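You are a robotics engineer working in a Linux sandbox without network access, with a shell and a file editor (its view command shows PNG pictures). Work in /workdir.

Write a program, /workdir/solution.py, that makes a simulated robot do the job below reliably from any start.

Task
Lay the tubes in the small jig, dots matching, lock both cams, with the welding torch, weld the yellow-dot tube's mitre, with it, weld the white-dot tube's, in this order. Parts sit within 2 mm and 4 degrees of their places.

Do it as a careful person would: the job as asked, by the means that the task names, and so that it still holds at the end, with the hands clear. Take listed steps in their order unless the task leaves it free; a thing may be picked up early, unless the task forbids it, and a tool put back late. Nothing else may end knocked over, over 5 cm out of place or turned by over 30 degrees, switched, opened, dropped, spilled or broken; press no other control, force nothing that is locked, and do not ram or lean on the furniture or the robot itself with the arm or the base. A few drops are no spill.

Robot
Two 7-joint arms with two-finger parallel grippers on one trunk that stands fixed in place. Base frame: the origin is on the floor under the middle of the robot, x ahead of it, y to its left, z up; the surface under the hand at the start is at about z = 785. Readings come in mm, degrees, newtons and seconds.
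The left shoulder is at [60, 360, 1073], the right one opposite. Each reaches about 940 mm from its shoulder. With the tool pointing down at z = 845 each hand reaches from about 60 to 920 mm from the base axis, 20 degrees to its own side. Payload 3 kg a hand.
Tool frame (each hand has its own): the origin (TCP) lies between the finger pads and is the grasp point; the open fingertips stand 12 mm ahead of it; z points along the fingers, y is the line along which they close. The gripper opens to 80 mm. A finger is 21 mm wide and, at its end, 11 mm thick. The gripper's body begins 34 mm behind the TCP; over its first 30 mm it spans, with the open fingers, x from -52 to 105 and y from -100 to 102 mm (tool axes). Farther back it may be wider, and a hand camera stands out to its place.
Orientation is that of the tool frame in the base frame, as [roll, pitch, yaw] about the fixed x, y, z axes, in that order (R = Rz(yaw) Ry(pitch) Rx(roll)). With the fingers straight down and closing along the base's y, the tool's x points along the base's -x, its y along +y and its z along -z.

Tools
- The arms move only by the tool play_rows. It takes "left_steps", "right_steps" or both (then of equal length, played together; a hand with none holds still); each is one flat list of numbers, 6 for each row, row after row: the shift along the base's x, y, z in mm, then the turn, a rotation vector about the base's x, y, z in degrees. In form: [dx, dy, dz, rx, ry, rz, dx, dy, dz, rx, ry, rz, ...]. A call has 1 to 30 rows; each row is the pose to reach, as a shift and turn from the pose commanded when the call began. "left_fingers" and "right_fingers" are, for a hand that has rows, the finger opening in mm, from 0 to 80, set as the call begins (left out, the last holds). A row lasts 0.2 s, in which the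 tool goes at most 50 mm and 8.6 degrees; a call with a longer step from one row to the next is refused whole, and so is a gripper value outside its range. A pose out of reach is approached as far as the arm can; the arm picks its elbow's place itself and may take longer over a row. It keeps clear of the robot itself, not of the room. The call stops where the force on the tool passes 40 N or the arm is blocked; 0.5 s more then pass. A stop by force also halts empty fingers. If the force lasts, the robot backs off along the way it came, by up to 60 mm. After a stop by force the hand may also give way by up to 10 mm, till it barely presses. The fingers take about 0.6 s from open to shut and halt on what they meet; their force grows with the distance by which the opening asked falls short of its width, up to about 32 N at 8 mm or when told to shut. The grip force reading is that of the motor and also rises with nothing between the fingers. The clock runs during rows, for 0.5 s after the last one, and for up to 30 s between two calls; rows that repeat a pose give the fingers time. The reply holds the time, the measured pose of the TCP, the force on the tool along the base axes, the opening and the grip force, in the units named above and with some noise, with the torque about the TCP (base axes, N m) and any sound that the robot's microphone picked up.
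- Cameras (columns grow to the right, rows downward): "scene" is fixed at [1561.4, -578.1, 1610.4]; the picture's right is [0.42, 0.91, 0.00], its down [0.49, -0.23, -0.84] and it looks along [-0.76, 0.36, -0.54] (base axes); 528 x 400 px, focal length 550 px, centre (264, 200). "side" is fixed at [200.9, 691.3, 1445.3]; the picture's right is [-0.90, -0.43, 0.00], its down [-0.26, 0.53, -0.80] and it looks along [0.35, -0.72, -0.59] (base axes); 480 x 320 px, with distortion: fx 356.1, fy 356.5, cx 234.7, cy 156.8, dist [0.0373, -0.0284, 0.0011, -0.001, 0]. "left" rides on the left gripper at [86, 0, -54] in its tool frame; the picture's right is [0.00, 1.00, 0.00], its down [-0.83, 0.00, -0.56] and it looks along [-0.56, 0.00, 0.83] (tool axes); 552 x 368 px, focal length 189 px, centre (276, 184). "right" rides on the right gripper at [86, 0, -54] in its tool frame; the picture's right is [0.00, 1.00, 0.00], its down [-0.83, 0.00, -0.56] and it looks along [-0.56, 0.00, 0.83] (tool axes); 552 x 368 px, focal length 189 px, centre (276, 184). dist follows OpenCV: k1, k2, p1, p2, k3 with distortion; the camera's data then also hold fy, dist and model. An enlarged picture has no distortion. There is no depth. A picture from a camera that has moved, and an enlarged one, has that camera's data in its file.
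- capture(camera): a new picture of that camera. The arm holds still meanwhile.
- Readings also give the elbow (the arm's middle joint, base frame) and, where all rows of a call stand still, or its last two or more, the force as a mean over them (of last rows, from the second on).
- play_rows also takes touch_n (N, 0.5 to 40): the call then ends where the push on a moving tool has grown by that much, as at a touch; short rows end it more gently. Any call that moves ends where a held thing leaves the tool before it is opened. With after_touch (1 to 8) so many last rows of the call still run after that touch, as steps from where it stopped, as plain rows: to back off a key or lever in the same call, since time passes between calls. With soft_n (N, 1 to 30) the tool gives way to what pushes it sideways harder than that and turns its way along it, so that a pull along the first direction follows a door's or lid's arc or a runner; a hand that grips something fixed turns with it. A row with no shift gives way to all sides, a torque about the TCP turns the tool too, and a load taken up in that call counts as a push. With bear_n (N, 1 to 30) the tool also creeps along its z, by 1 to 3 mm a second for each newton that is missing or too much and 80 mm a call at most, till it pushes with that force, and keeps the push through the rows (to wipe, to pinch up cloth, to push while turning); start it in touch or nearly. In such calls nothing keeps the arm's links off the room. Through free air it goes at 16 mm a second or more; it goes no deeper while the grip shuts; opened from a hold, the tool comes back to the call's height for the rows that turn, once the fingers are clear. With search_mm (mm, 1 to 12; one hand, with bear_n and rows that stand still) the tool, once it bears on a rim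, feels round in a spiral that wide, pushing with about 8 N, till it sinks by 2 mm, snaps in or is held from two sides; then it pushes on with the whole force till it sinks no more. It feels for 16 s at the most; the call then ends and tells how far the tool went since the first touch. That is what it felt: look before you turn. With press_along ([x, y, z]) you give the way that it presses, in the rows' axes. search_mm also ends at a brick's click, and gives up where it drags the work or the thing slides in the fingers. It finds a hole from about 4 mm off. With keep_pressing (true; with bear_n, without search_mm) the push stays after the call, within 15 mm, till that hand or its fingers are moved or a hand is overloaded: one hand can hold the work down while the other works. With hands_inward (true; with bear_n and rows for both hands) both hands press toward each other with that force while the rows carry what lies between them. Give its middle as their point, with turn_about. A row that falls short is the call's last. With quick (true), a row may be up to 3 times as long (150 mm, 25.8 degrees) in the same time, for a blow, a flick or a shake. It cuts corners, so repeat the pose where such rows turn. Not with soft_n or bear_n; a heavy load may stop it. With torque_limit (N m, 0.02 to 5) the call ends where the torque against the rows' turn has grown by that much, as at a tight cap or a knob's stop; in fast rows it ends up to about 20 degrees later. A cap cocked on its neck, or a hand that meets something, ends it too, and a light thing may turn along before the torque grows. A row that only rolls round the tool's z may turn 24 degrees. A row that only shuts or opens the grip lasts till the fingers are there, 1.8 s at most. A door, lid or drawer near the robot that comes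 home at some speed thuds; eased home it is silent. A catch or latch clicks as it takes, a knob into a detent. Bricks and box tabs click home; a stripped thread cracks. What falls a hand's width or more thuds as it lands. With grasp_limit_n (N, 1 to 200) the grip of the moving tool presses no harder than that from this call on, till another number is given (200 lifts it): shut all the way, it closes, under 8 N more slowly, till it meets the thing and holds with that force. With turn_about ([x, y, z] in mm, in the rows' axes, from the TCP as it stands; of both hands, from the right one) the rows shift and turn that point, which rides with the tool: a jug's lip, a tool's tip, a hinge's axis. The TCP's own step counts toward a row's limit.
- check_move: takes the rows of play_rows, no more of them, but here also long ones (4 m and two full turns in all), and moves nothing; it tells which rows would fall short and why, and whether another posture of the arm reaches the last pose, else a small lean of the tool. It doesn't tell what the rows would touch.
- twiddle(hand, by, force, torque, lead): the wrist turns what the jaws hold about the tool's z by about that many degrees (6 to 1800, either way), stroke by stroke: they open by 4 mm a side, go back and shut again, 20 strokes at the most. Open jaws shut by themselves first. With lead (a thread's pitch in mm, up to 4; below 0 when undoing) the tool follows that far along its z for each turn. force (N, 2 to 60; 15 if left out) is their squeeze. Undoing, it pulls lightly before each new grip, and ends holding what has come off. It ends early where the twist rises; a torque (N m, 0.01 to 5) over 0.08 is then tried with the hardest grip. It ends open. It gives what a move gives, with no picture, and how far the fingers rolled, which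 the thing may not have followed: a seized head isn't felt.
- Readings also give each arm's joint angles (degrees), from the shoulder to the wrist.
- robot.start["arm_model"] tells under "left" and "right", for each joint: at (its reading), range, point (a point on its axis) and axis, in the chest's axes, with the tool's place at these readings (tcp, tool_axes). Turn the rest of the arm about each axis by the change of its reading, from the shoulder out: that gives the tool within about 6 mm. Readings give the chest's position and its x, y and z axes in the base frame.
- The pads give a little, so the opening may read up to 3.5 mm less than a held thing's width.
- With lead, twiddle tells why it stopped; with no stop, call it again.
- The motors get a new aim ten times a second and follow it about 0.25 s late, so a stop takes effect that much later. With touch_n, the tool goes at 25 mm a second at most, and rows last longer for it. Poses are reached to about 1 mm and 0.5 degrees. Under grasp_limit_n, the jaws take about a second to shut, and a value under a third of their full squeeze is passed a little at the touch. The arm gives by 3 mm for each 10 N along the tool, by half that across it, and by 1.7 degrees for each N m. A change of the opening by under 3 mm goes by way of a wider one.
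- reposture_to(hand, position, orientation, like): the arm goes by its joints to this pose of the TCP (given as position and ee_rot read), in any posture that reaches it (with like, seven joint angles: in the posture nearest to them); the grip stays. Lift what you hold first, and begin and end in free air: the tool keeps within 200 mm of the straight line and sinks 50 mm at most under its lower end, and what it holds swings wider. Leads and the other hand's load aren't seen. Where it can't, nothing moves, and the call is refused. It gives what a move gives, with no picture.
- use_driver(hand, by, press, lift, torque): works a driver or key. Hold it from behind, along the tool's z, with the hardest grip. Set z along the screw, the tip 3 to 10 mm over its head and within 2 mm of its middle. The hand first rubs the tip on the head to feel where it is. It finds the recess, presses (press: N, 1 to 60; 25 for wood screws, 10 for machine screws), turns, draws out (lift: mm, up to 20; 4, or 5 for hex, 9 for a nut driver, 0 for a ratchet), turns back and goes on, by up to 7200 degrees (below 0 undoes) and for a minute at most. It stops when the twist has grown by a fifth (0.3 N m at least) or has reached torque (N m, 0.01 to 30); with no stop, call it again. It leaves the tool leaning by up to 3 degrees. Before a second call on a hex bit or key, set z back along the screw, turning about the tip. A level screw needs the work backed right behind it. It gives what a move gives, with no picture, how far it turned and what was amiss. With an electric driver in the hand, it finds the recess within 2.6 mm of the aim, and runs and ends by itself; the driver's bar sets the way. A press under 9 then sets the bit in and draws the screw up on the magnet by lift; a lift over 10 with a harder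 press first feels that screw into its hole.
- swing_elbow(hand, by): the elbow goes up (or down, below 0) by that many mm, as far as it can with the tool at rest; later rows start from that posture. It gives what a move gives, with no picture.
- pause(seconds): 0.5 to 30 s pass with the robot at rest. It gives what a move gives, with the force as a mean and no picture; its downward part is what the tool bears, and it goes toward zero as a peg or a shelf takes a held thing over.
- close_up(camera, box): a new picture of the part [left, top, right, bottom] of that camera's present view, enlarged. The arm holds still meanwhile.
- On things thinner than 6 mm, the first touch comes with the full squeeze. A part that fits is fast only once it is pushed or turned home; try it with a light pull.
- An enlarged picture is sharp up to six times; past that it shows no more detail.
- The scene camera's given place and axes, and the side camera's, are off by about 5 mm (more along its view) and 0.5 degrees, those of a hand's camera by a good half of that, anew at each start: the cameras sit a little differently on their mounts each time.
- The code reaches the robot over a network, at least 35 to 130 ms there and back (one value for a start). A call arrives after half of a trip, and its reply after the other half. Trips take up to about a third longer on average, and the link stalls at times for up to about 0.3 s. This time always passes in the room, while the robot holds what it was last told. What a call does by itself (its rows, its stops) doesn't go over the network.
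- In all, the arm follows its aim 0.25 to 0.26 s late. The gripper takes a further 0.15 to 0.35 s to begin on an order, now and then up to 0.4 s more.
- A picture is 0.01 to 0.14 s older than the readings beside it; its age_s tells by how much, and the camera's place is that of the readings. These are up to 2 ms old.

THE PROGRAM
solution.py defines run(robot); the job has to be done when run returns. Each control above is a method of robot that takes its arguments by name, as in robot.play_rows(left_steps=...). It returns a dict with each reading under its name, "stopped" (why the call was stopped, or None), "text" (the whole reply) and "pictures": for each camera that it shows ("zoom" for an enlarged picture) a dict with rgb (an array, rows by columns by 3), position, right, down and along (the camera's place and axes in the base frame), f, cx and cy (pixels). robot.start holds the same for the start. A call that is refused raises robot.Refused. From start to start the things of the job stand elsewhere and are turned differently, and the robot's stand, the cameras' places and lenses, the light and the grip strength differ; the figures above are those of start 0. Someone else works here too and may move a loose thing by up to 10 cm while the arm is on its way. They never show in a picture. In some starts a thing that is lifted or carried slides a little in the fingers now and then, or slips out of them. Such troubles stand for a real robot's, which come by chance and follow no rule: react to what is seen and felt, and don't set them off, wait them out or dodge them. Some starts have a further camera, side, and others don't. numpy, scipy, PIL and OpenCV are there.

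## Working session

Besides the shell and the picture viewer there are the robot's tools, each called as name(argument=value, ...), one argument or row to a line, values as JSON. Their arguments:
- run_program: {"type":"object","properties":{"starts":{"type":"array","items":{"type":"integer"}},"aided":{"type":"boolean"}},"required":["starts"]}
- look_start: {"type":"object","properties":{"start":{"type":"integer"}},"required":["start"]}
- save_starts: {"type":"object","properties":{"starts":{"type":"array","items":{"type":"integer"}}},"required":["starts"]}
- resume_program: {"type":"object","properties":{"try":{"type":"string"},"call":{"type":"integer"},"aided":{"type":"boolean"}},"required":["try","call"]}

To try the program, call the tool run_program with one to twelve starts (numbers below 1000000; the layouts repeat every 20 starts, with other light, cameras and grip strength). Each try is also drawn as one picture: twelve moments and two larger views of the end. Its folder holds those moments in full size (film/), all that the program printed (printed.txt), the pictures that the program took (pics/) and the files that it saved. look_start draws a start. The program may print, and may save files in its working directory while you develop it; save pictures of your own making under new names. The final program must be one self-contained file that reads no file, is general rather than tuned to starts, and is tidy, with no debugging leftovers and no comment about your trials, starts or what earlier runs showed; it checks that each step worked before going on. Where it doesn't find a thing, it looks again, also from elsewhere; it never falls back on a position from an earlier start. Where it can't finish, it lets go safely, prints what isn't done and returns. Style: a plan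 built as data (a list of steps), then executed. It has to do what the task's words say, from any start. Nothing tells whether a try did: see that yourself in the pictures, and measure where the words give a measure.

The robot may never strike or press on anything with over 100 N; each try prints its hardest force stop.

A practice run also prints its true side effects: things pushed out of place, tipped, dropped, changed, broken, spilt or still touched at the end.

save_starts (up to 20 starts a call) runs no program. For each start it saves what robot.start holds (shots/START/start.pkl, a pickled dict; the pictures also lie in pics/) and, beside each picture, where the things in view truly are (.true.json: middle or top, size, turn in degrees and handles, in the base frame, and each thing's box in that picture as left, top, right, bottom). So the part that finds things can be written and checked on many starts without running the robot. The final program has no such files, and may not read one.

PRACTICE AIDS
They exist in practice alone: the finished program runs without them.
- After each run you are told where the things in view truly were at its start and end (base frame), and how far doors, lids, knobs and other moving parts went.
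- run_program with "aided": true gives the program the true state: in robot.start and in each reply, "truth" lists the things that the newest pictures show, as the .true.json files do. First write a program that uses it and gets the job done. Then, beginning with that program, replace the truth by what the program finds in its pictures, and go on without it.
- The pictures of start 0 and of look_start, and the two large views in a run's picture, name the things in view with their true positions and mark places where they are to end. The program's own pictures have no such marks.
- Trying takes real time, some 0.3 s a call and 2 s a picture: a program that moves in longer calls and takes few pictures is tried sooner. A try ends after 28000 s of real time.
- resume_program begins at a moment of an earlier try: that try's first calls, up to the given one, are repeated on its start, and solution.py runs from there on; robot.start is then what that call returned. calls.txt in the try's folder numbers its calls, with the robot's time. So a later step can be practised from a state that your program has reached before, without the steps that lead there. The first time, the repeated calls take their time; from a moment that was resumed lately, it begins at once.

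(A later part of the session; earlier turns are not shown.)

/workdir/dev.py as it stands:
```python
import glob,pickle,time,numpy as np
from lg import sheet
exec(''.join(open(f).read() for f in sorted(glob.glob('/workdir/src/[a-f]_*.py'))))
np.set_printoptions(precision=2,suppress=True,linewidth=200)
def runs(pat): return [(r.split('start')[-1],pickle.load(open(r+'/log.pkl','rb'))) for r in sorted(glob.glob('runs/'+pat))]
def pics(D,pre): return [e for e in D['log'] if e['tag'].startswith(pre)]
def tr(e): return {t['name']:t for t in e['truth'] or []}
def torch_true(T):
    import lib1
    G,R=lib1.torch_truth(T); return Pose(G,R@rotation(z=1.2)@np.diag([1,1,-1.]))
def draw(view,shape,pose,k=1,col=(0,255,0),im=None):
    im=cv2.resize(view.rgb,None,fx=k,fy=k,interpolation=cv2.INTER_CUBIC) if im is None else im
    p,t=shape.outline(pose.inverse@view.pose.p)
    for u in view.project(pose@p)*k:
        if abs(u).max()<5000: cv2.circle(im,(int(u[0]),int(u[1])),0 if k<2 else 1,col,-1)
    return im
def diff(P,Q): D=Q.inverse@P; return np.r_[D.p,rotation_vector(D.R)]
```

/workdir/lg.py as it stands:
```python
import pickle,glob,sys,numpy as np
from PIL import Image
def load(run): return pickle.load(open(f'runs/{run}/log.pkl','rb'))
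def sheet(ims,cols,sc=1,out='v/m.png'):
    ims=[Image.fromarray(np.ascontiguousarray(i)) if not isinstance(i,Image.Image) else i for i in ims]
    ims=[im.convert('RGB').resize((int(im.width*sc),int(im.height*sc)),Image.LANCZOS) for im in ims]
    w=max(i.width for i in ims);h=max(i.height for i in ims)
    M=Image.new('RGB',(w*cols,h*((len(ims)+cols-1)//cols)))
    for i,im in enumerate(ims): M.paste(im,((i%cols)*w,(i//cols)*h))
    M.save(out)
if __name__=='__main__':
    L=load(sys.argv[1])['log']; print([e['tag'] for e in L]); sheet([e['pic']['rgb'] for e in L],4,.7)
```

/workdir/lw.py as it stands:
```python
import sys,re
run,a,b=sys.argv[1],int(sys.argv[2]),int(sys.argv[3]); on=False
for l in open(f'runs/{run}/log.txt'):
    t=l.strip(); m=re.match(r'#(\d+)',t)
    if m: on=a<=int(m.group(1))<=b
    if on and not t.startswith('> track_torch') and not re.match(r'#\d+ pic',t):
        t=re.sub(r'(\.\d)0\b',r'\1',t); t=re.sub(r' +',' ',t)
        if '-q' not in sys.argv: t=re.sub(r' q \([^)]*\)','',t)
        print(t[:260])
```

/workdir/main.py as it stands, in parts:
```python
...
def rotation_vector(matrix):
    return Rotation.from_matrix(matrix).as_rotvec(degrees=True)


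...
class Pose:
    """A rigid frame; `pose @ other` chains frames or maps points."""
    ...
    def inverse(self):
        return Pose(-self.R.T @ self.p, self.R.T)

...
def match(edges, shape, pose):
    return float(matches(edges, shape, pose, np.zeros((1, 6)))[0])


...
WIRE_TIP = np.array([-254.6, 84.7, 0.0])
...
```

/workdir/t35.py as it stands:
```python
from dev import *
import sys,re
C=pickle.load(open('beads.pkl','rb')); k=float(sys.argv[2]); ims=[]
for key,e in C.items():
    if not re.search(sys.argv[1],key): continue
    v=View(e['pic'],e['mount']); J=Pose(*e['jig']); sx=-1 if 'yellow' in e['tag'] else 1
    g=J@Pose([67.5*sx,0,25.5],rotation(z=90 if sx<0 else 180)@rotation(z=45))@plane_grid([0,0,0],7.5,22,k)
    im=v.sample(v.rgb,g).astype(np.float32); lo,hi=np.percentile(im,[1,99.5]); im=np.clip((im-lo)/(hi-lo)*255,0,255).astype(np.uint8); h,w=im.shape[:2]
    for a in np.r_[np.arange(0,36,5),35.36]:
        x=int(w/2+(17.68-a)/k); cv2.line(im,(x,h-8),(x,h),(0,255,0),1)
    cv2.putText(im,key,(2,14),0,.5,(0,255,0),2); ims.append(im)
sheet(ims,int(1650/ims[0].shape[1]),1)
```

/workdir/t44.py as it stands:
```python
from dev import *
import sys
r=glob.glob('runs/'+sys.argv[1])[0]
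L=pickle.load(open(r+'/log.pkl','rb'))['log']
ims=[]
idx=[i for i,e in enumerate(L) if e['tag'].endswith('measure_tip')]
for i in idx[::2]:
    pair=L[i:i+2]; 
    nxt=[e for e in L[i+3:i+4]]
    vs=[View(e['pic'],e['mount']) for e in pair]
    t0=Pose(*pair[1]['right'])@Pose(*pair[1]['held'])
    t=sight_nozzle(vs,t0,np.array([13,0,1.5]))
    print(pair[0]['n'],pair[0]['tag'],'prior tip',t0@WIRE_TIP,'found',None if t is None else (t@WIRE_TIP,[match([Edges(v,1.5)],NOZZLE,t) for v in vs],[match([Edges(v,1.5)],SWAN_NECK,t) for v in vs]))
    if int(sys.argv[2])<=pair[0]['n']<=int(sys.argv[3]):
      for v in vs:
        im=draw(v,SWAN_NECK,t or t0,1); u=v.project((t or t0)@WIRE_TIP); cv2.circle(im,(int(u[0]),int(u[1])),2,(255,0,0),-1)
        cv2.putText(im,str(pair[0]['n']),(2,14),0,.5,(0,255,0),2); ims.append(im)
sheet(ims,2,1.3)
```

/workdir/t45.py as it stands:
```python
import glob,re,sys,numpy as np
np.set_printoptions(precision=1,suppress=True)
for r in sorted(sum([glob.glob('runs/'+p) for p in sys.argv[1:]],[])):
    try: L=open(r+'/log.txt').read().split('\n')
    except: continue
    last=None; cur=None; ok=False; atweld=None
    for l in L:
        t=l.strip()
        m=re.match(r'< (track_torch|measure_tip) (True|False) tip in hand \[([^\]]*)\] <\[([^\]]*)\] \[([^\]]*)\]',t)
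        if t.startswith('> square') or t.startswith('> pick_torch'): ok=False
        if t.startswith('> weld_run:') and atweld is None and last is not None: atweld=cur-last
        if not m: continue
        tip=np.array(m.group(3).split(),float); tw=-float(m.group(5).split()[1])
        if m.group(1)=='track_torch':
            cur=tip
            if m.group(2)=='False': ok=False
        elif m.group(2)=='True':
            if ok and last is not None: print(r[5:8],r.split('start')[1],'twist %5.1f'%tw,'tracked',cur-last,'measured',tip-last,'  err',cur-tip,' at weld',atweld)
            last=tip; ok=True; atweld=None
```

View /workdir/v/m.png

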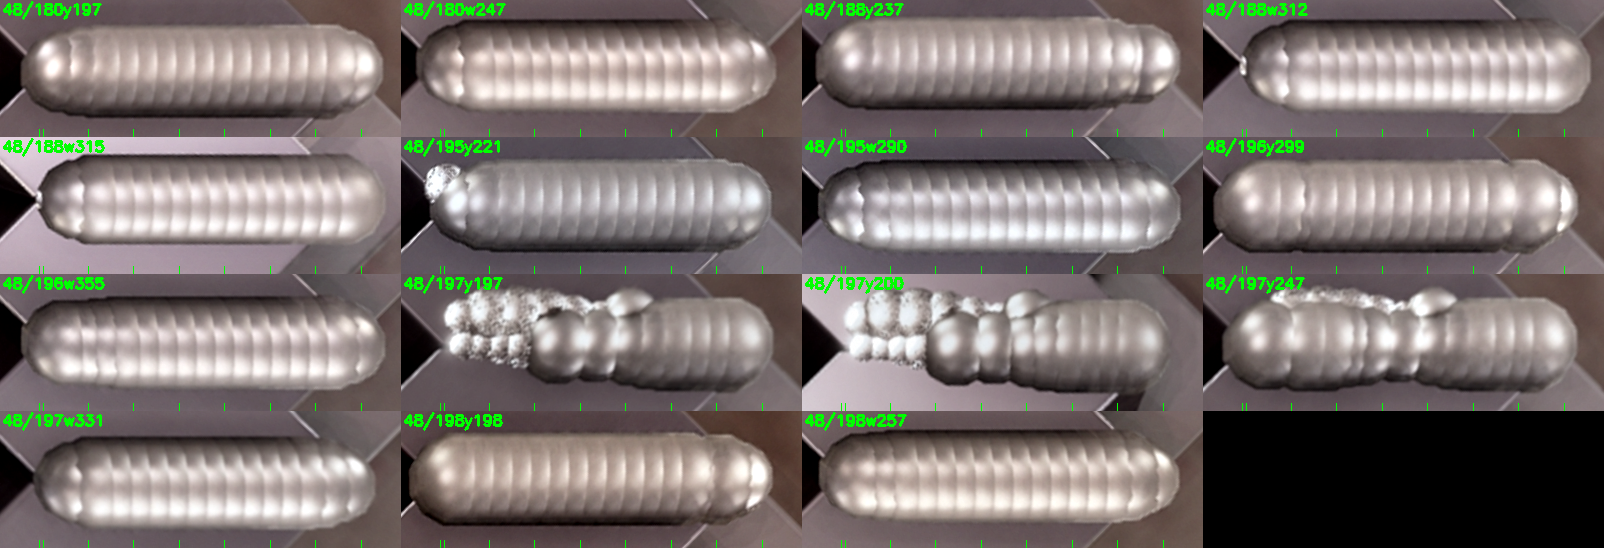

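```bash
cd /workdir && cat > t51.py <<'E'
from dev import *
import sys,re
# tip error (along, across(+x side), z) before and after every weld run
rows=[]
for r in sorted(sum([glob.glob('runs/'+p) for p in sys.argv[1:]],[])):
    if not glob.glob(r+'/log.pkl'): continue
    D=pickle.load(open(r+'/log.pkl','rb')); L=D['log']; txt=open(r+'/log.txt').read().split('\n')
    for i,l in enumerate(txt):
        if not l.strip().startswith('> weld_run:'): continue
        n=int(re.match(r'#(\d+)',txt[i+1].strip()).group(1)); nr=int(re.search(r'\(r (\d+)',txt[i+1]).group(1)); sx=-1 if 'yellow' in l else 1
        a=[e for e in L if e['n']<n][-1]; b=[e for e in L if e['n']>n][0]
        J=Pose(*a['jig']); H=Pose(*a['held'])
        def loc(P):
            t=J.inverse@(P@H@WIRE_TIP)-[sx*80,-12.5,25]; return np.array([(-sx*t[0]+t[1])*.7071,(t[0]+sx*t[1])*.7071,t[2]])
        A=Pose(*a['right']); 
        if 'line_up' in b['tag']:
            B=Pose(*b['right']); print(r[5:8],r.split('start')[1],l.strip()[11],nr,'start',loc(A),'end',loc(B),' hand shift err',B.p-A.p-J.R@np.array([-sx,1,0])*33.36*.7071,'turn',rotation_vector(B.R@A.R.T)); rows.append(np.r_[sx,loc(A),loc(B)])
    del D
rows=np.array(rows)
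for sx in(-1,1): print(sx,rows[rows[:,0]==sx].mean(0),rows[rows[:,0]==sx].std(0))
E
python3 t51.py '04[4-8]*'
```

```text
044 160 y 30 start [2.99 1.16 1.37] end [36.28  2.04  0.93]  hand shift err [ 0.16 -0.74 -0.2 ] turn [ 0.02 -0.1   0.  ]
044 160 w 30 start [0.25 1.59 1.87] end [33.74  1.44  1.81]  hand shift err [-0.16 -0.44 -0.1 ] turn [0.11 0.   0.07]
045 161 y 30 start [2.4  1.15 0.93] end [36.54  0.91  0.3 ]  hand shift err [-0.42  0.24 -0.3 ] turn [ 0.1  -0.19 -0.03]
045 161 w 30 start [0.61 1.66 0.91] end [33.75  2.24  0.3 ]  hand shift err [ 0.16  0.18 -0.4 ] turn [ 0.02 -0.1  -0.  ]
045 163 y 30 start [2.73 0.53 0.53] end [37.81  1.33  0.62]  hand shift err [0.94 0.29 0.6 ] turn [ 0.02 -0.2  -0.1 ]
045 163 w 30 start [0.06 1.72 1.48] end [32.84  2.05  1.87]  hand shift err [ 0.11 -0.06  0.4 ] turn [-0.02 -0.1  -0.1 ]
045 169 y 30 start [2.8  0.72 1.16] end [37.3   1.67  0.85]  hand shift err [ 0.65 -0.13  0.1 ] turn [ 0.06 -0.19 -0.  ]
045 169 w 30 start [-0.09  1.71  2.2 ] end [33.01  2.65  2.09]  hand shift err [ 0.43  0.15 -0.1 ] turn [ 0.07 -0.09 -0.01]
045 170 y 30 start [2.63 1.23 1.51] end [35.71  1.64  1.17]  hand shift err [-0.33 -0.55 -0.1 ] turn [ 0.02 -0.1   0.  ]
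045 170 w 30 start [-0.21  0.84  2.02] end [32.63  1.65  1.75]  hand shift err [ 0.45 -0.13 -0.2 ] turn [ 0.08 -0.1   0.08]
046 166 y 30 start [1.79 0.62 1.1 ] end [35.88  1.22  0.24]  hand shift err [ 0.1  -0.27 -0.4 ] turn [ 0.03 -0.2  -0.1 ]
046 166 w 30 start [-0.04  1.39  2.09] end [32.73  1.77  2.09]  hand shift err [ 0.17 -0.2   0.  ] turn [ 0.01 -0.1  -0.01]
046 172 y 30 start [2.29 0.29 1.7 ] end [36.52  0.55  1.48]  hand shift err [ 0.43 -0.01  0.  ] turn [ 0.09 -0.09 -0.03]
046 172 w 30 start [0.6  0.61 0.97] end [33.69  1.06  0.03]  hand shift err [ 0.11 -0.17 -0.7 ] turn [ 0.01 -0.1  -0.1 ]
046 173 y 30 start [1.72 0.31 1.52] end [36.58  0.99  0.36]  hand shift err [ 0.75  0.07 -0.7 ] turn [ 0.1  -0.19 -0.03]
046 173 w 30 start [0.69 0.75 1.93] end [33.65  1.15  2.02]  hand shift err [ 0.13 -0.05  0.3 ] turn [ 0.01 -0.1  -0.  ]
046 181 y 30 start [2.12 0.86 1.58] end [36.33  1.98  1.26]  hand shift err [ 0.98 -0.26 -0.1 ] turn [ 0.02 -0.1   0.  ]
046 181 w 30 start [0.55 0.64 0.62] end [32.56  1.35  1.38]  hand shift err [ 0.56 -0.82  1.2 ] turn [ 0.03 -0.2  -0.1 ]
046 184 y 30 start [2.46 0.72 1.49] end [36.77  1.99  0.4 ]  hand shift err [ 0.63 -0.1  -0.6 ] turn [-0.01 -0.21  0.03]
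046 184 w 30 start [0.61 1.03 2.09] end [32.91  1.55  2.45]  hand shift err [ 0.   -0.27  0.5 ] turn [-0.04 -0.21 -0.18]
046 189 y 30 start [1.94 0.19 1.93] end [35.12  0.63  1.71]  hand shift err [-0.23 -0.55  0.  ] turn [ 0.02 -0.1  -0.  ]
046 189 w 30 start [0.62 0.69 1.93] end [33.82  1.69  1.82]  hand shift err [0.35 0.17 0.  ] turn [ 0.1  -0.09  0.08]
047 182 y 30 start [1.96 0.46 1.29] end [36.49  0.9   1.25]  hand shift err [0.72 0.21 0.2 ] turn [ 0.02 -0.1  -0.1 ]
047 182 w 30 start [0.3  0.59 2.25] end [33.67  1.96  2.12]  hand shift err [0.59 0.42 0.1 ] turn [ 0.15 -0.09  0.04]
047 185 y 30 start [1.75 0.79 1.71] end [36.76  1.47  1.67]  hand shift err [1.23 0.39 0.2 ] turn [ 0.01 -0.1  -0.1 ]
047 185 w 30 start [-0.17  0.78  1.69] end [33.44  1.84  1.74]  hand shift err [0.11 0.63 0.2 ] turn [ 0.06 -0.1  -0.02]
047 187 y 30 start [2.06 0.82 0.96] end [35.59  0.95  0.89]  hand shift err [-0.13 -0.55  0.2 ] turn [ 0.16 -0.08  0.04]
047 187 w 30 start [-0.06  1.2   1.56] end [33.24  1.89  1.54]  hand shift err [0.15 0.17 0.2 ] turn [ 0.01 -0.1  -0.1 ]
047 191 y 30 start [2.31 0.83 1.18] end [36.88  1.18  0.87]  hand shift err [ 0.72  0.4  -0.1 ] turn [ 0.09 -0.09  0.07]
047 191 w 30 start [0.38 0.67 1.87] end [33.92  0.77  1.  ]  hand shift err [ 0.   -0.18 -0.9 ] turn [ 0.07  0.01 -0.03]
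047 194 y 30 start [ 2.52 -0.15  1.44] end [35.68  0.51  1.71]  hand shift err [-0.1  -0.68  0.5 ] turn [ 0.02 -0.1  -0.  ]
047 194 w 30 start [0.88 0.83 1.18] end [33.21  2.73  1.17]  hand shift err [1.68 0.2  0.2 ] turn [ 0.08 -0.09 -0.03]
047 199 y 30 start [2.01 0.95 1.28] end [36.03  1.72  0.82]  hand shift err [ 0.22 -0.6   0.  ] turn [ 0.1  -0.19 -0.03]
047 199 w 30 start [0.85 1.29 1.3 ] end [33.03  2.71  1.85]  hand shift err [1.4  0.32 0.7 ] turn [-0.06 -0.1  -0.08]
048 180 y 30 start [1.74 0.47 0.62] end [35.84  0.25  0.62]  hand shift err [0.38 0.44 0.  ] turn [-0.   0.  -0.1]
048 180 w 30 start [0.76 0.76 1.22] end [34.14  0.04  1.99]  hand shift err [-0.04 -0.62  0.6 ] turn [0.05 0.1  0.08]
048 188 y 30 start [1.72 0.82 0.43] end [35.66  1.39  1.05]  hand shift err [ 0.44 -0.42  0.9 ] turn [ 0.08 -0.09 -0.03]
048 188 w 30 start [ 0.22  1.19 -0.28] end [32.96  1.02  0.32]  hand shift err [ 0.32 -0.56  0.6 ] turn [0. 0. 0.]
048 195 y 30 start [2.27 1.07 0.31] end [36.86  2.34  0.63]  hand shift err [ 0.91 -0.29  0.8 ] turn [-0.03 -0.21 -0.17]
048 195 w 30 start [0.55 1.16 1.8 ] end [33.92  0.79  2.03]  hand shift err [ 0.19 -0.19  0.1 ] turn [-0.01  0.1  -0.  ]
048 196 y 30 start [2.25 0.94 1.5 ] end [36.62  0.85  0.5 ]  hand shift err [-0.1   0.13 -0.6 ] turn [ 0.17 -0.17  0.04]
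048 196 w 30 start [0.77 0.9  1.73] end [32.93  1.32  0.97]  hand shift err [ 1.17 -0.9  -0.8 ] turn [ 0.07  0.01 -0.03]
048 197 y 30 start [2.56 1.31 1.53] end [36.19  2.2   0.37]  hand shift err [ 0.35 -0.12 -0.9 ] turn [-0.06 -0.11  0.03]
048 197 w 30 start [0.34 1.6  0.86] end [32.8   2.38  0.52]  hand shift err [ 0.72 -0.05 -0.1 ] turn [-0.04 -0.11 -0.07]
048 198 y 30 start [2.05 0.65 2.24] end [35.97  0.74  2.07]  hand shift err [-0.38  0.2   0.3 ] turn [ 0.03 -0.2  -0.  ]
048 198 w 30 start [0.22 1.29 1.5 ] end [32.95  1.59  1.21]  hand shift err [ 0.7  -0.58 -0.3 ] turn [ 0.07  0.01 -0.03]
-1 [-1.    2.22  0.73  1.27 36.32  1.28  0.95] [0.   0.36 0.35 0.47 0.6  0.58 0.51]
1 [ 1.    0.38  1.08  1.51 33.28  1.64  1.48] [0.   0.33 0.38 0.59 0.47 0.66 0.66]
```

```bash
cd /workdir && diff old/src_041/h_job.py src/h_job.py | sed -n 1,200p | grep -n -i "trigger\|push\|spot\|WELD" ; grep -h -A1 "> weld_run:" runs/041*/log.txt | grep "^ *#" | sed 's/ q ([^)]*)//g' | cut -c1-220 | head -8
```

```text
8:< WELD_STEP = (SEAM_END - SEAM_START) / (MAX_ROWS - 2)
10:> # How far the tip gives way, in the right tool's axes, as the trigger is pressed.
14:> WELD_STEP = (DIAGONAL - 2.0) / (MAX_ROWS - 2)
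15:> WELD_RUNS = [(1.0, DIAGONAL - 1.0, WELD_STEP), (6.5, DIAGONAL - 6.5, 2.0)]
41:<             steady = self.track_torch() and norm(self.tip - spot) < 6
54:>             elif steady and norm(self.tip - spot) < 6 and (abs(strain) < 0.015 or tries > 1):
79:<         spot = self.seam_point(part, along)
80:<         run_up = spot - self.seam_point(part, along - 6)
82:>         spot = self.seam_point(part, along) - self.right.pose.R @ TIP_GIVE
85:<     def weld_run(self, part, start, end):
87:>     def weld_run(self, part, start, end, step):
89:<         spots = np.r_[np.linspace(start, end, round((end - start) / WELD_STEP) + 1), end]
90:<         pushes = [self.trigger_depth + 1] + [self.trigger_depth] * (len(spots) - 2) + [TRIGGER_READY]
92:>         spots = np.r_[np.linspace(start, end, round((end - start) / step) + 1), end]
93:>         pushes = [self.trigger_depth + 2] + [self.trigger_depth] * (len(spots) - 2) + [0.0]
95:<     def weld_stretches(self, part, stretches):
96:<         """Lay a left finger on the trigger and weld stretches of a seam; False if no run was made."""
99:>     def weld_runs(self, part, runs):
100:>         """Lay a left finger on the trigger and make the runs as far as the torch stays put; False if none was made."""
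103:<             if self.face_torch(rest, TRIGGER_OPENING) and self.left.feel_toward(rest, 5, step=5) < 3:
105:<                     self.weld_run(part, *stretches[runs])
107:<                 self.left.move(self.left.pose @ Pose([0, TRIGGER_READY, 0]))
109:>             if self.face_torch(rest, TRIGGER_OPENING) and self.left.feel_toward(rest, 5, step=5) < 5:
111:>                     self.weld_run(part, *runs[made])
123:>         runs, failures = WELD_RUNS, 0
125:<             if self.hover(part) and self.measure_tip() and self.weld_stretches(part, stretches):
129:>             if self.hover(part) and self.measure_tip() and self.weld_runs(part, runs):
130:>                 runs = [(*stretch, WELD_STEP) for stretch in self.bare_stretches(part)]
   #233 445.20 play (l 30 (513.90 -162.00 1039.00) F (1.60 -0.40 -2.60) T [-0.02 -0.02 -0.06] gap 71.00) (r 30 (545.50 -165.90 1061.30) F (-1.70 0.30 -5.40) T [ 0.02 -0.03  0.04] gap 34.90) !! heard: click
   #281 519.40 play (l 30 (624.40 -169.50 1037.70) F (1.40 2.10 -1.50) T [-0.05 -0.01 -0.04] gap 70.90) (r 30 (657.30 -175.20 1060.90) F (-2.70 -1.90 -6.20) T [0.07 0.02 0.05] gap 34.90) !! heard: click
   #209 336.30 play (l 30 (718.90 -180.00 1037.30) F (0.70 -0.50 -2.40) T [-0.04  0.   -0.07] gap 70.70) (r 30 (754.20 -179.30 1061.90) F (-1.10 0.30 -4.80) T [ 0.05 -0.04  0.23] gap 34.70) !! heard: click
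   #260 409.70 play (l 30 (702.10 -203.00 1060.60) F (1.90 -0.90 0.10) T [ 0.05  0.04 -0.  ] gap 70.80) (r 30 (718.80 -207.50 1099.30) F (-2.10 0.30 -6.50) T [ 0.01 -0.06  0.48] gap 34.70) !! heard: click
   #323 489.20 play (l 5 (726.90 -236.20 1059.80) F (1.00 0.40 -0.20) T [0. 0. 0.] gap 70.40) (r 5 (742.80 -242.50 1098.90) F (0.60 -1.20 -6.10) T [ 0.01 -0.03  0.39] gap 35.10) !! heard: click
   #364 578.80 play (l 30 (690.30 -42.80 1049.90) F (1.70 2.00 -1.90) T [-0.1  -0.01 -0.02] gap 70.50) (r 30 (727.60 -32.30 1082.60) F (-1.90 -1.50 -5.70) T [ 0.11  0.   -0.12] gap 35.10) !! heard: click
   #495 747.30 play (l 30 (705.90 -56.10 1062.60) F (2.90 0.80 0.60) T [-0.01 -0.06  0.01] gap 70.70) (r 30 (727.00 -48.10 1114.90) F (-2.80 -0.40 -7.90) T [ 0.08  0.06 -0.08] gap 35.40) !! heard: click
   #315 575.00 play (l 30 (712.30 -163.50 1041.50) F (1.20 -0.10 -2.10) T [ 0.03  0.01 -0.01] gap 70.50) (r 30 (753.40 -156.30 1075.10) F (-1.30 -1.00 -4.60) T [0.04 0.01 0.24] gap 34.80) !! heard: click
```

```bash
cd /workdir && python3 t35.py '^41/' 0.11
```

```text
(no output)
```

View /workdir/v/m.png

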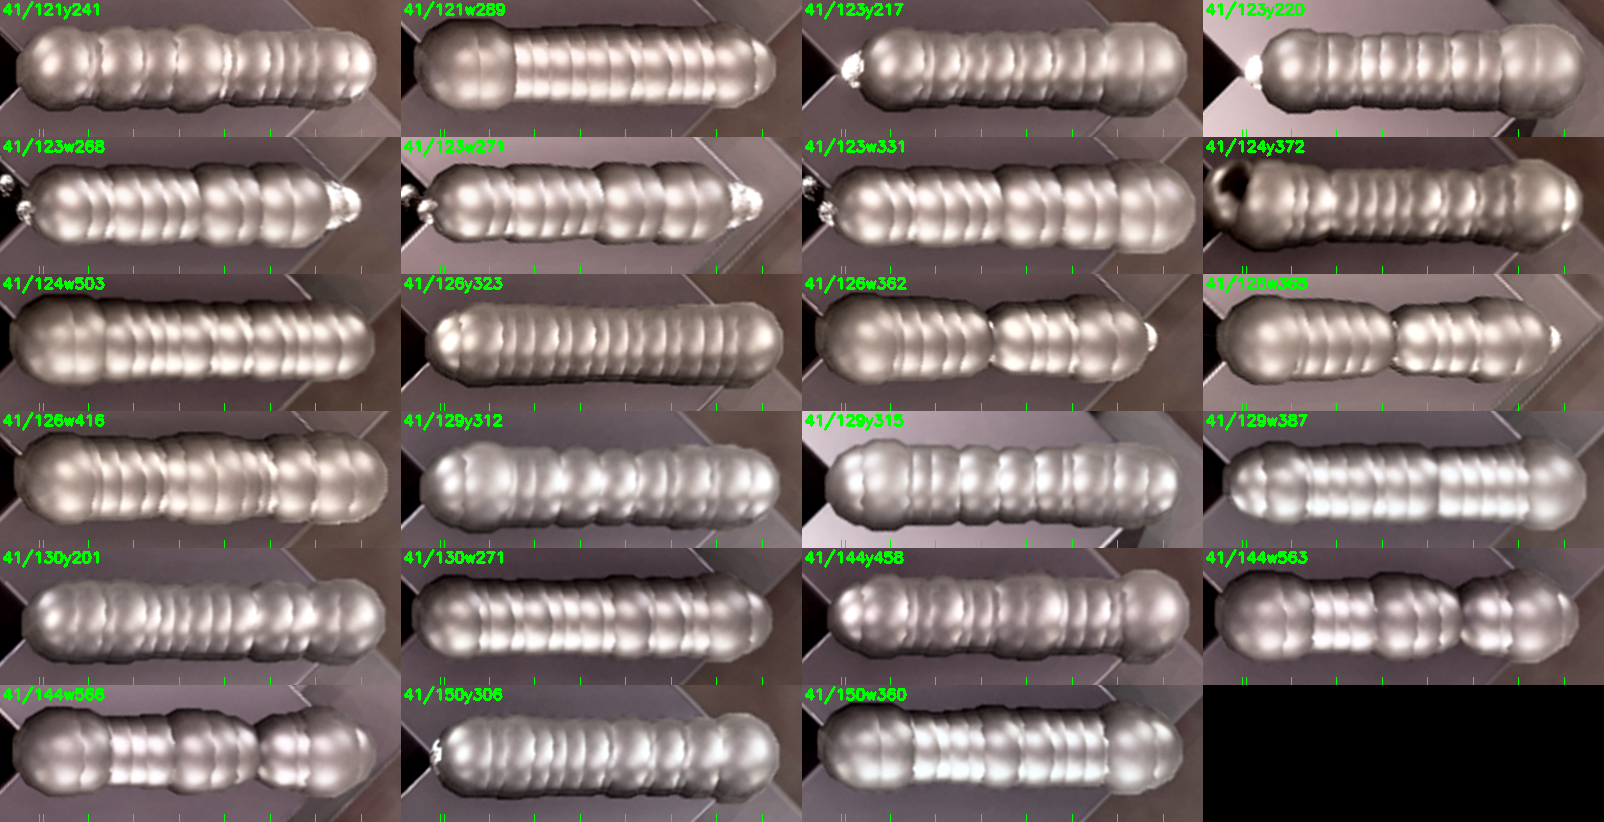

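```bash
cd /workdir && python3 t45.py '04[678]*' | cut -c1-120; python3 lw.py 048_start197 152 240 | grep "measure_tip\|line_up\|track\|(r " | grep -v "^>" | sed 's/ T \[[^]]*\]//g' | cut -c1-170;  python3 t44.py 048_start197 150 240
```

```text
046 166 twist  -0.4 tracked [  1.9   5.2 -12.6] measured [  1.5   4.5 -13. ]   err [0.4 0.7 0.4]  at weld [ 0.2  0.4 -0.
046 172 twist  -0.6 tracked [ 1.3  3.3 -9.6] measured [  0.4   2.3 -10.4]   err [0.9 1.  0.8]  at weld [ 0.2  0.5 -0.5]
046 173 twist   2.2 tracked [  0.7   2.5 -13.4] measured [  0.3   3.  -13.9]   err [ 0.4 -0.4  0.5]  at weld [ 0.1  0.2 
046 181 twist -12.5 tracked [-0.6  0.   2.3] measured [-0.4  0.4  1.7]   err [-0.1 -0.3  0.6]  at weld [-0.1  0.2  0.7]
046 184 twist  -7.7 tracked [ 0.  -0.1 -0.3] measured [-0.6  0.7  0.8]   err [ 0.6 -0.9 -1.1]  at weld [ 0.   0.1 -0.1]
046 189 twist   6.5 tracked [-0.1 -0.1 -0.2] measured [-0.9 -0.2  1.4]   err [ 0.8  0.1 -1.6]  at weld [0. 0. 0.]
047 185 twist  -2.2 tracked [ 0.7  1.8 -3.1] measured [ 0.2  1.3 -2.7]   err [ 0.5  0.5 -0.4]  at weld [ 0.1  0.4 -0.4]
047 191 twist  -3.9 tracked [ 0.3  1.  -0.4] measured [ 0.4  0.8 -1.1]   err [-0.1  0.2  0.7]  at weld [ 0.1  0.3 -0.1]
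047 194 twist   0.1 tracked [ 0.5  1.7 -1.1] measured [ 0.7  1.2 -1.3]   err [-0.2  0.5  0.3]  at weld [0.2 0.6 0. ]
047 199 twist   3.9 tracked [ 0.1  0.4 -0. ] measured [ 0.2  0.8 -0.5]   err [-0.1 -0.4  0.4]  at weld None
048 180 twist  -1.1 tracked [ 0.6  1.4 -4.5] measured [ 0.3  1.9 -3.9]   err [ 0.3 -0.5 -0.6]  at weld [ 0.1  0.3 -0.8]
048 188 twist   5.3 tracked [ 0.2  0.7 -0.2] measured [ 0.1  0.6 -0.5]   err [0.1 0.1 0.3]  at weld [ 0.   0.2 -0.1]
048 195 twist  -1.6 tracked [ 0.6  1.5 -2.8] measured [ 0.1  1.1 -2.3]   err [ 0.5  0.4 -0.5]  at weld [ 0.1  0.4 -0.3]
048 196 twist  -4.6 tracked [ 0.4  1.  -1.2] measured [-0.3  1.5 -0.3]   err [ 0.8 -0.5 -1. ]  at weld [ 0.1  0.2 -0.2]
048 197 twist  -1.8 tracked [ 0.9  1.7 -7.2] measured [ 0.5  1.9 -7.1]   err [ 0.4 -0.2 -0.1]  at weld [ 0.2  0.4 -0.9]
048 197 twist  -1.3 tracked [ 0.4  0.9 -2.3] measured [ 0.4  1.1 -1.5]   err [-0.1 -0.2 -0.8]  at weld [ 0.1  0.2 -0.5]
048 198 twist  -0.7 tracked [ 1.   2.2 -9.3] measured [ 0.5  2.1 -9.2]   err [ 0.5  0.2 -0. ]  at weld [ 0.2  0.4 -0.9]
< track_torch True tip in hand [266.71 -92.22 7.31] <[14.6 -0.7 -0.7] [ -0.1 1.8 178.5]>
< track_torch True tip in hand [266.75 -92.07 7.52] <[14.6 -0.7 -0.7] [ -0.1 1.9 178.5]>
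< measure_tip True tip in hand [268.63 -83.83 16.95] <[14.2 -0.4 -0.5] [ 2.8 3. -179.7]>
#164 286.2 play (r 7 (573.4 -200.0 1078.0) F (0.3 0.5 -6.2) gap 35.0)
< track_torch True tip in hand [268.7 -83.66 16.65] <[14.2 -0.3 -0.5] [ 2.8 2.9 -179.7]>
#171 299.9 play (l 11 (539.9 -200.7 1041.5) F (0.5 -0.3 0.7) gap 70.2) (r 11 (571.9 -197.9 1068.5) F (0.5 -0.2 -6.2) gap 35.0)
< track_torch True tip in hand [268.73 -83.59 16.52] <[14.2 -0.3 -0.5] [ 2.8 2.9 -179.7]>
#174 303.3 play (l 8 (540.2 -200.8 1041.4) F (1.8 -0.6 -0.7) gap 70.6) (r 8 (572.6 -199.0 1067.3) F (-1.0 -1.3 -4.5) gap 34.9)
< track_torch True tip in hand [268.75 -83.53 16.36] <[14.2 -0.3 -0.5] [ 2.8 2.9 -179.7]>
#177 306.6 play (l 8 (539.1 -200.5 1041.3) F (0.5 -0.5 -1.6) gap 70.6) (r 8 (572.3 -197.1 1067.9) F (-1.4 0.9 -4.5) gap 34.9)
< track_torch True tip in hand [268.78 -83.49 16.18] <[14.2 -0.3 -0.5] [ 2.8 2.8 -179.7]>
#180 310.0 play (l 8 (539.7 -200.5 1041.3) F (1.1 -0.2 -2.3) gap 70.7) (r 8 (574.2 -198.0 1067.7) F (-1.2 0.8 -4.5) gap 34.9)
< track_torch True tip in hand [268.8 -83.44 16.08] <[14.2 -0.3 -0.5] [ 2.8 2.8 -179.7]>
< line_up:yellow True
#183 317.7 play (l 30 (567.1 -177.0 1039.8) F (0.3 -0.1 0.4) gap 70.4) (r 30 (598.4 -174.6 1066.7) F (-0.5 0.2 -7.3) gap 34.9) !! heard: click
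< track_torch True tip in hand [269.03 -83.02 14.34] <[14.2 -0.3 -0.7] [ 2.8 2.5 -179.6]>
#186 322.9 play (l 17 (544.3 -194.8 1040.5) F (0.2 -0.5 -0.7) gap 70.6) (r 17 (577.1 -191.9 1067.6) F (-2.0 0.1 -6.1) gap 34.9)
< track_torch True tip in hand [269.05 -83. 14.07] <[14.2 -0.3 -0.7] [ 2.8 2.4 -179.6]>
< line_up:yellow True
#189 327.2 play (l 13 (561.3 -178.8 1039.1) F (-0.1 -0.3 0.0) gap 70.1) (r 13 (592.5 -176.8 1067.8) F (-0.1 0.0 -6.0) gap 34.9) !! heard: click
#194 339.9 play (r 17 (592.6 -345.6 1117.8) F (0.5 -0.2 -6.1) gap 34.9)
< track_torch True tip in hand [269.42 -82.39 10.28] <[14.2 -0.2 -1. ] [ 2.7 1.6 -179.5]>
#204 353.2 play (r 12 (585.4 -179.1 1106.2) F (0.6 -0.8 -6.8) gap 34.9)
< track_torch True tip in hand [269.46 -82.29 9.76] <[14.2 -0.2 -1.1] [ 2.7 1.5 -179.4]>
< track_torch True tip in hand [269.49 -82.22 9.72] <[14.2 -0.2 -1.1] [ 2.7 1.5 -179.4]>
< track_torch True tip in hand [269.51 -82.15 9.75] <[14.2 -0.2 -1.1] [ 2.7 1.5 -179.4]>
< measure_tip True tip in hand [269.13 -81.91 9.88] <[13.8 -0.2 -1. ] [ 1.9 1.8 -179.3]>
#223 373.0 play (r 6 (589.6 -174.8 1076.8) F (0.5 0.4 -6.2) gap 34.9)
< track_torch True tip in hand [269.17 -81.78 9.73] <[13.8 -0.2 -1. ] [ 1.9 1.8 -179.3]>
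#230 386.8 play (l 11 (558.3 -177.0 1039.8) F (-0.6 -0.4 -0.3) gap 70.1) (r 11 (591.2 -173.5 1067.2) F (0.4 -0.6 -7.1) gap 34.9)
< track_torch True tip in hand [269.18 -81.77 9.7 ] <[13.8 -0.2 -1. ] [ 1.9 1.8 -179.3]>
#233 390.2 play (l 8 (557.6 -178.5 1040.2) F (2.5 0.4 -1.0) gap 70.4) (r 8 (590.4 -173.7 1065.7) F (-1.9 -0.8 -5.5) gap 34.9)
< track_torch True tip in hand [269.2 -81.71 9.64] <[13.8 -0.2 -1. ] [ 1.9 1.8 -179.3]>
#236 393.5 play (l 8 (558.3 -177.1 1040.0) F (1.2 1.8 -0.8) gap 70.3) (r 8 (591.3 -173.5 1066.2) F (-1.7 -1.7 -5.0) gap 34.9)
< track_torch True tip in hand [269.21 -81.68 9.43] <[13.8 -0.1 -1.1] [ 1.9 1.7 -179.3]>
< line_up:yellow True
#239 397.1 play (l 9 (567.1 -171.9 1039.6) F (0.0 -0.4 0.2) gap 70.3) (r 9 (598.1 -167.3 1065.7) F (-0.5 -0.5 -6.6) gap 34.9) !! heard: click
158 weld:yellow/measure_tip prior tip [ 447.33 -186.84  858.79] found (array([ 438.54, -178.78,  863.71]), [0.6111249109354102, 0.7237296910898184], [0.5962752406078399, 0.7050347797590178])
217 weld:yellow/measure_tip prior tip [ 447.44 -188.79  860.27] found (array([ 447.46, -188.56,  860.77]), [0.595949605520153, 0.7295653732956909], [0.549348085753466, 0.6716896111295143])
286 weld:white/measure_tip prior tip [ 583.08 -187.93  859.79] found (array([ 582.63, -187.04,  859.97]), [0.4459807008997274, 0.6423595935521423], [0.4781590753982879, 0.6050884953950433])
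```

View /workdir/v/m.png

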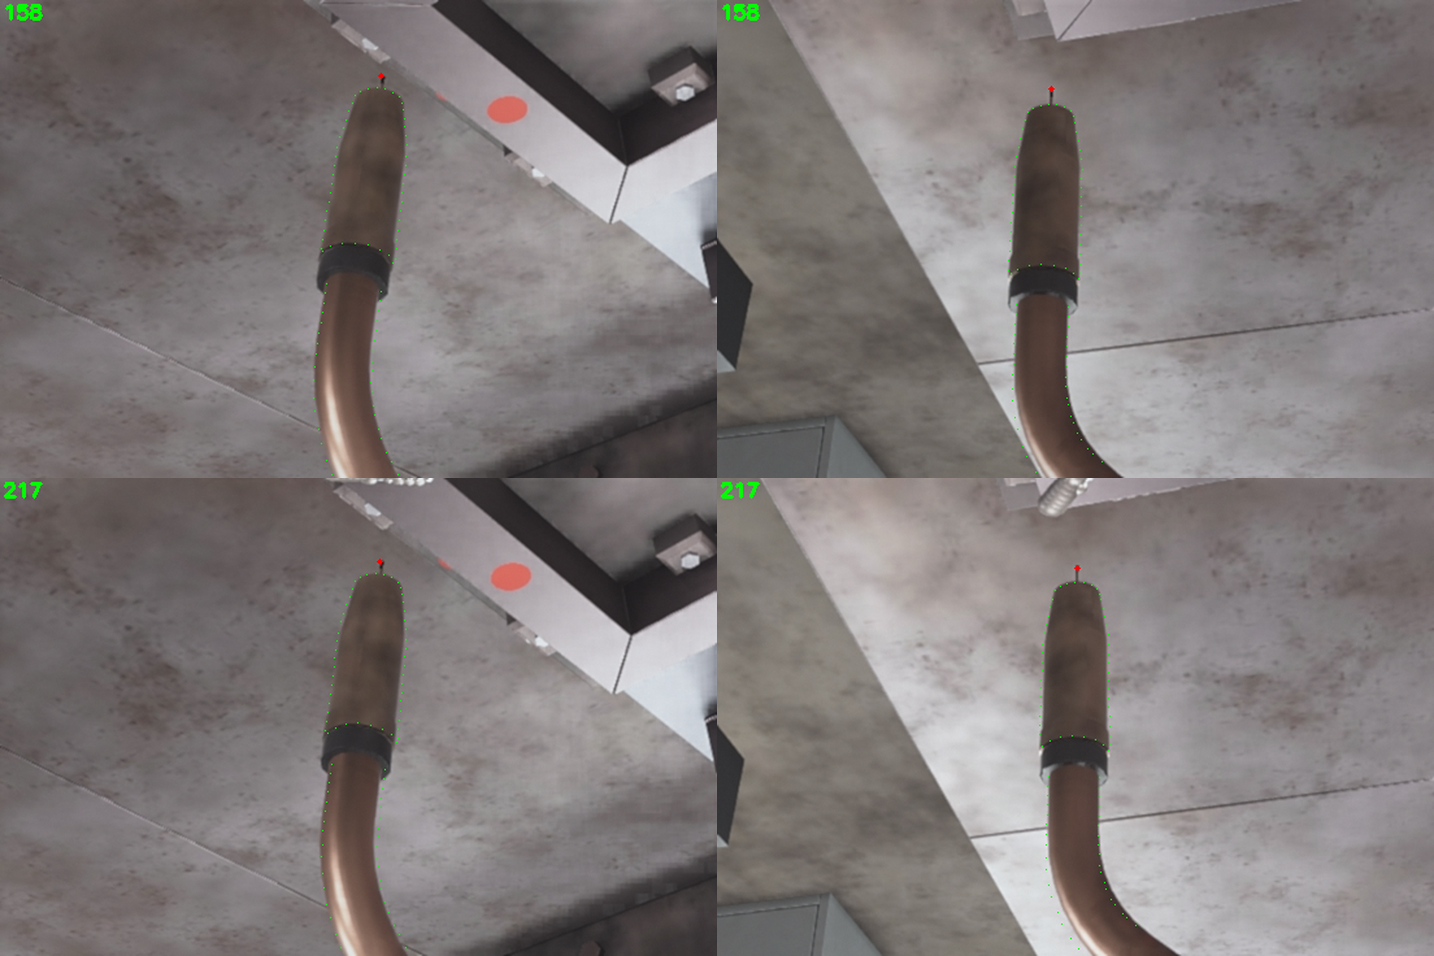

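```bash
cd /workdir && cat > t52.py <<'E'
import glob,re,sys,numpy as np
np.set_printoptions(precision=2,suppress=True,linewidth=200)
for r in sorted(sum([glob.glob('runs/'+p) for p in sys.argv[1:]],[])):
    L=open(r+'/log.txt').read().split('\n')
    zs=[]; Ty=None; pend=None; Tw=[]; 
    for i,l in enumerate(L):
        t=re.sub(r' +',' ',l.strip())
        if t.startswith('< mean_torque'): Tm=np.array(t.split('[')[1].strip(' ]').split(),float)
        m=re.match(r'< (track_torch|measure_tip) (True|False) tip in hand \[([^\]]*)\] <\[([^\]]*)\] \[([^\]]*)\]',t)
        if m:
            cur=np.array(m.group(3).split(),float); tw=-float(m.group(5).split()[1])
            if m.group(1)=='measure_tip': zs=[]; Tw=[]
            zs.append(cur[2])
            if pend: print(r[5:8],r.split('start')[1],pend[0],'tw %5.1f'%tw,'T',Tm,'Ty@weld %.2f'%np.mean(Tw),'pass %5.2f'%(cur[2]-pend[1]),' before',np.diff(zs[:-1])); pend=None
        m=re.match(r'#\d+ [\d.]+ play \(l .*\(r \d+ \([^)]*\) F \(([^)]*)\) T \[([^\]]*)\]',t)
        if m: Tw.append(float(m.group(2).split()[1]))
        if t.startswith('> weld_run:') and '(r 30' in L[i+1]: pend=(t[11:12],cur[2])
E
python3 t52.py '04[4-8]*'
```

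```text
044 160 y tw  -3.1 T [ 0.02 -0.02  0.29] Ty@weld 0.03 pass -0.16  before [-0.31 -0.15 -0.44 -0.17  0.  ]
044 160 w tw  -2.5 T [-0.02 -0.02  0.37] Ty@weld -0.00 pass -0.03  before [-0.08 -0.11  0.01]
045 161 y tw -15.5 T [ 0.04 -0.05 -0.05] Ty@weld 0.01 pass  0.36  before [ 0.09 -0.04  0.16]
045 161 w tw -15.9 T [ 0.05 -0.05 -0.06] Ty@weld -0.01 pass  0.03  before [ 0.47 -0.02  0.18  0.09]
045 163 y tw  -3.8 T [ 0.05 -0.03  0.25] Ty@weld 0.00 pass -0.05  before [-0.93 -7.17 -1.35 -0.44 -0.33 -0.39]
045 163 w tw  -2.7 T [ 0.01 -0.06  0.46] Ty@weld -0.04 pass  0.02  before [ 0.03 -0.05 -0.02]
045 169 y tw -13.1 T [ 0.09  0.02 -0.13] Ty@weld 0.02 pass  5.67  before [-0.03  0.12 -0.1  -0.08]
045 169 w tw -12.0 T [ 0.12  0.04 -0.18] Ty@weld 0.06 pass  0.11  before [-0.87 -0.27 -0.13]
045 170 y tw   0.2 T [ 0.05 -0.04  0.31] Ty@weld 0.01 pass -0.18  before [-0.19 -0.11]
045 170 w tw   1.4 T [-0.   -0.02  0.47] Ty@weld 0.01 pass -0.06  before [-0.09 -0.04 -0.04]
046 166 y tw  -2.4 T [ 0.01 -0.03  0.33] Ty@weld 0.00 pass -0.41  before [-0.23 -0.15 -0.07]
046 166 w tw  -0.0 T [-0.01 -0.05  0.48] Ty@weld -0.04 pass  0.50  before [-0.57 -0.18 -1.41 -0.53]
046 172 y tw  -2.4 T [ 0.04 -0.06  0.3 ] Ty@weld -0.04 pass  0.13  before [-0.1  -0.04 -0.03 -0.09 -0.22]
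046 172 w tw  -0.6 T [ 0.05 -0.06  0.24] Ty@weld -0.02 pass  0.03  before [-0.03 -0.04 -0.02]
046 173 y tw  -0.3 T [ 0.06 -0.04  0.32] Ty@weld 0.01 pass -0.21  before [-0.14 -0.06 -0.06 -0.19]
046 173 w tw   2.2 T [ 0.05 -0.04  0.3 ] Ty@weld -0.02 pass  0.15  before [-0.18 -0.06 -0.08 -0.08]
046 181 y tw -12.3 T [ 0.01 -0.06 -0.04] Ty@weld -0.03 pass  0.10  before [0.24 0.09 0.05 0.05 0.07 0.18]
046 181 w tw -12.8 T [ 0.06 -0.07 -0.05] Ty@weld -0.05 pass  0.20  before [0.54 0.08 0.03 0.06 0.12 0.08]
046 184 y tw  -7.9 T [ 0.07 -0.01 -0.2 ] Ty@weld 0.01 pass  0.00  before [ 0.07 -0.14  0.    0.02 -0.04  0.02  0.01]
046 184 w tw  -7.7 T [ 0.09  0.04 -0.21] Ty@weld 0.03 pass -0.04  before [-0.07  0.02 -0.07]
046 189 y tw   6.2 T [ 0.06 -0.02 -0.18] Ty@weld -0.01 pass  0.00  before [0.02 0.01]
046 189 w tw   6.5 T [ 0.03  0.02 -0.24] Ty@weld 0.05 pass  0.00  before [-0.04  0.  ]
047 182 y tw  -3.7 T [ 0.05 -0.06  0.29] Ty@weld -0.01 pass  0.21  before [ 0.24  0.08 -0.08  0.09]
047 182 w tw  -0.2 T [ 0.07 -0.06  0.25] Ty@weld -0.03 pass  0.25  before [0.49 0.03]
047 185 y tw  -2.2 T [ 0.05 -0.07  0.3 ] Ty@weld -0.02 pass -0.48  before [-0.2  -0.08 -0.15]
047 185 w tw  -2.0 T [ 0.04 -0.04  0.31] Ty@weld -0.02 pass -0.30  before [-0.24 -0.13 -0.12 -0.13 -0.18]
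047 187 y tw   2.6 T [ 0.07 -0.05  0.3 ] Ty@weld -0.01 pass -0.02  before [-0.01 -0.06 -0.01 -0.01]
047 187 w tw   1.9 T [ 0.04 -0.05  0.26] Ty@weld 0.01 pass  0.00  before [-0.01 -0.03  0.02 -0.01]
047 191 y tw  -4.1 T [ 0.06 -0.05  0.25] Ty@weld -0.01 pass  0.38  before [ 0.05 -0.06 -0.02 -0.12]
047 191 w tw  -3.9 T [ 0.09 -0.05  0.2 ] Ty@weld 0.01 pass  0.05  before [-0.03 -0.02]
047 194 y tw  -0.2 T [ 0.04 -0.06  0.32] Ty@weld -0.02 pass  0.00  before [ 0.07  0.02 -0.01 -0.02 -0.02]
047 194 w tw   0.3 T [ 0.02 -0.03  0.26] Ty@weld 0.01 pass -0.32  before [-0.25 -0.08 -0.13 -0.19]
047 199 y tw  -1.0 T [ 0.03 -0.06  0.32] Ty@weld -0.02 pass  0.44  before [ 0.1   0.05 -0.16]
047 199 w tw   3.9 T [ 0.04 -0.07  0.36] Ty@weld -0.06 pass -0.01  before [ 0.01  0.   -0.01  0.01]
048 180 y tw  -1.6 T [ 0.05 -0.05  0.32] Ty@weld -0.00 pass -0.28  before [-0.44 -0.13 -0.2 ]
048 180 w tw  -0.9 T [ 0.03 -0.04  0.39] Ty@weld -0.03 pass -0.19  before [-0.53 -0.12]
048 188 y tw   5.1 T [ 0.08 -0.05  0.3 ] Ty@weld -0.03 pass -0.06  before [ 0.02 -0.04 -0.04]
048 188 w tw   5.3 T [ 0.06 -0.04  0.25] Ty@weld -0.00 pass  0.02  before [-0.03 -0.02 -0.02]
048 195 y tw  -2.2 T [ 0.04 -0.04  0.31] Ty@weld 0.01 pass -0.11  before [-0.06 -0.04 -0.07 -0.09 -0.07]
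048 195 w tw  -1.5 T [ 0.02 -0.04  0.38] Ty@weld 0.01 pass -0.05  before [-0.21 -0.14]
048 196 y tw  -4.9 T [ 0.07 -0.03  0.24] Ty@weld -0.00 pass -0.02  before [-0.08 -0.01  0.   -0.16]
048 196 w tw  -4.4 T [ 0.06 -0.04  0.25] Ty@weld 0.02 pass -0.13  before [-0.31  0.04 -0.14 -0.03]
048 197 y tw  -2.5 T [ 0.03 -0.04  0.3 ] Ty@weld 0.02 pass -1.74  before [-0.3  -0.13 -0.16 -0.18 -0.1 ]
048 197 w tw  -1.2 T [ 0.06 -0.04  0.26] Ty@weld -0.02 pass -0.14  before [-0.11 -0.08 -0.13 -0.06 -0.01]
048 198 y tw  -2.1 T [ 0.02 -0.06  0.33] Ty@weld 0.02 pass -0.22  before [-0.17 -0.18 -0.27 -0.14 -0.1 ]
048 198 w tw  -0.7 T [ 0.04 -0.06  0.3 ] Ty@weld -0.01 pass  0.04  before [-0.18 -0.08 -0.1 ]
```

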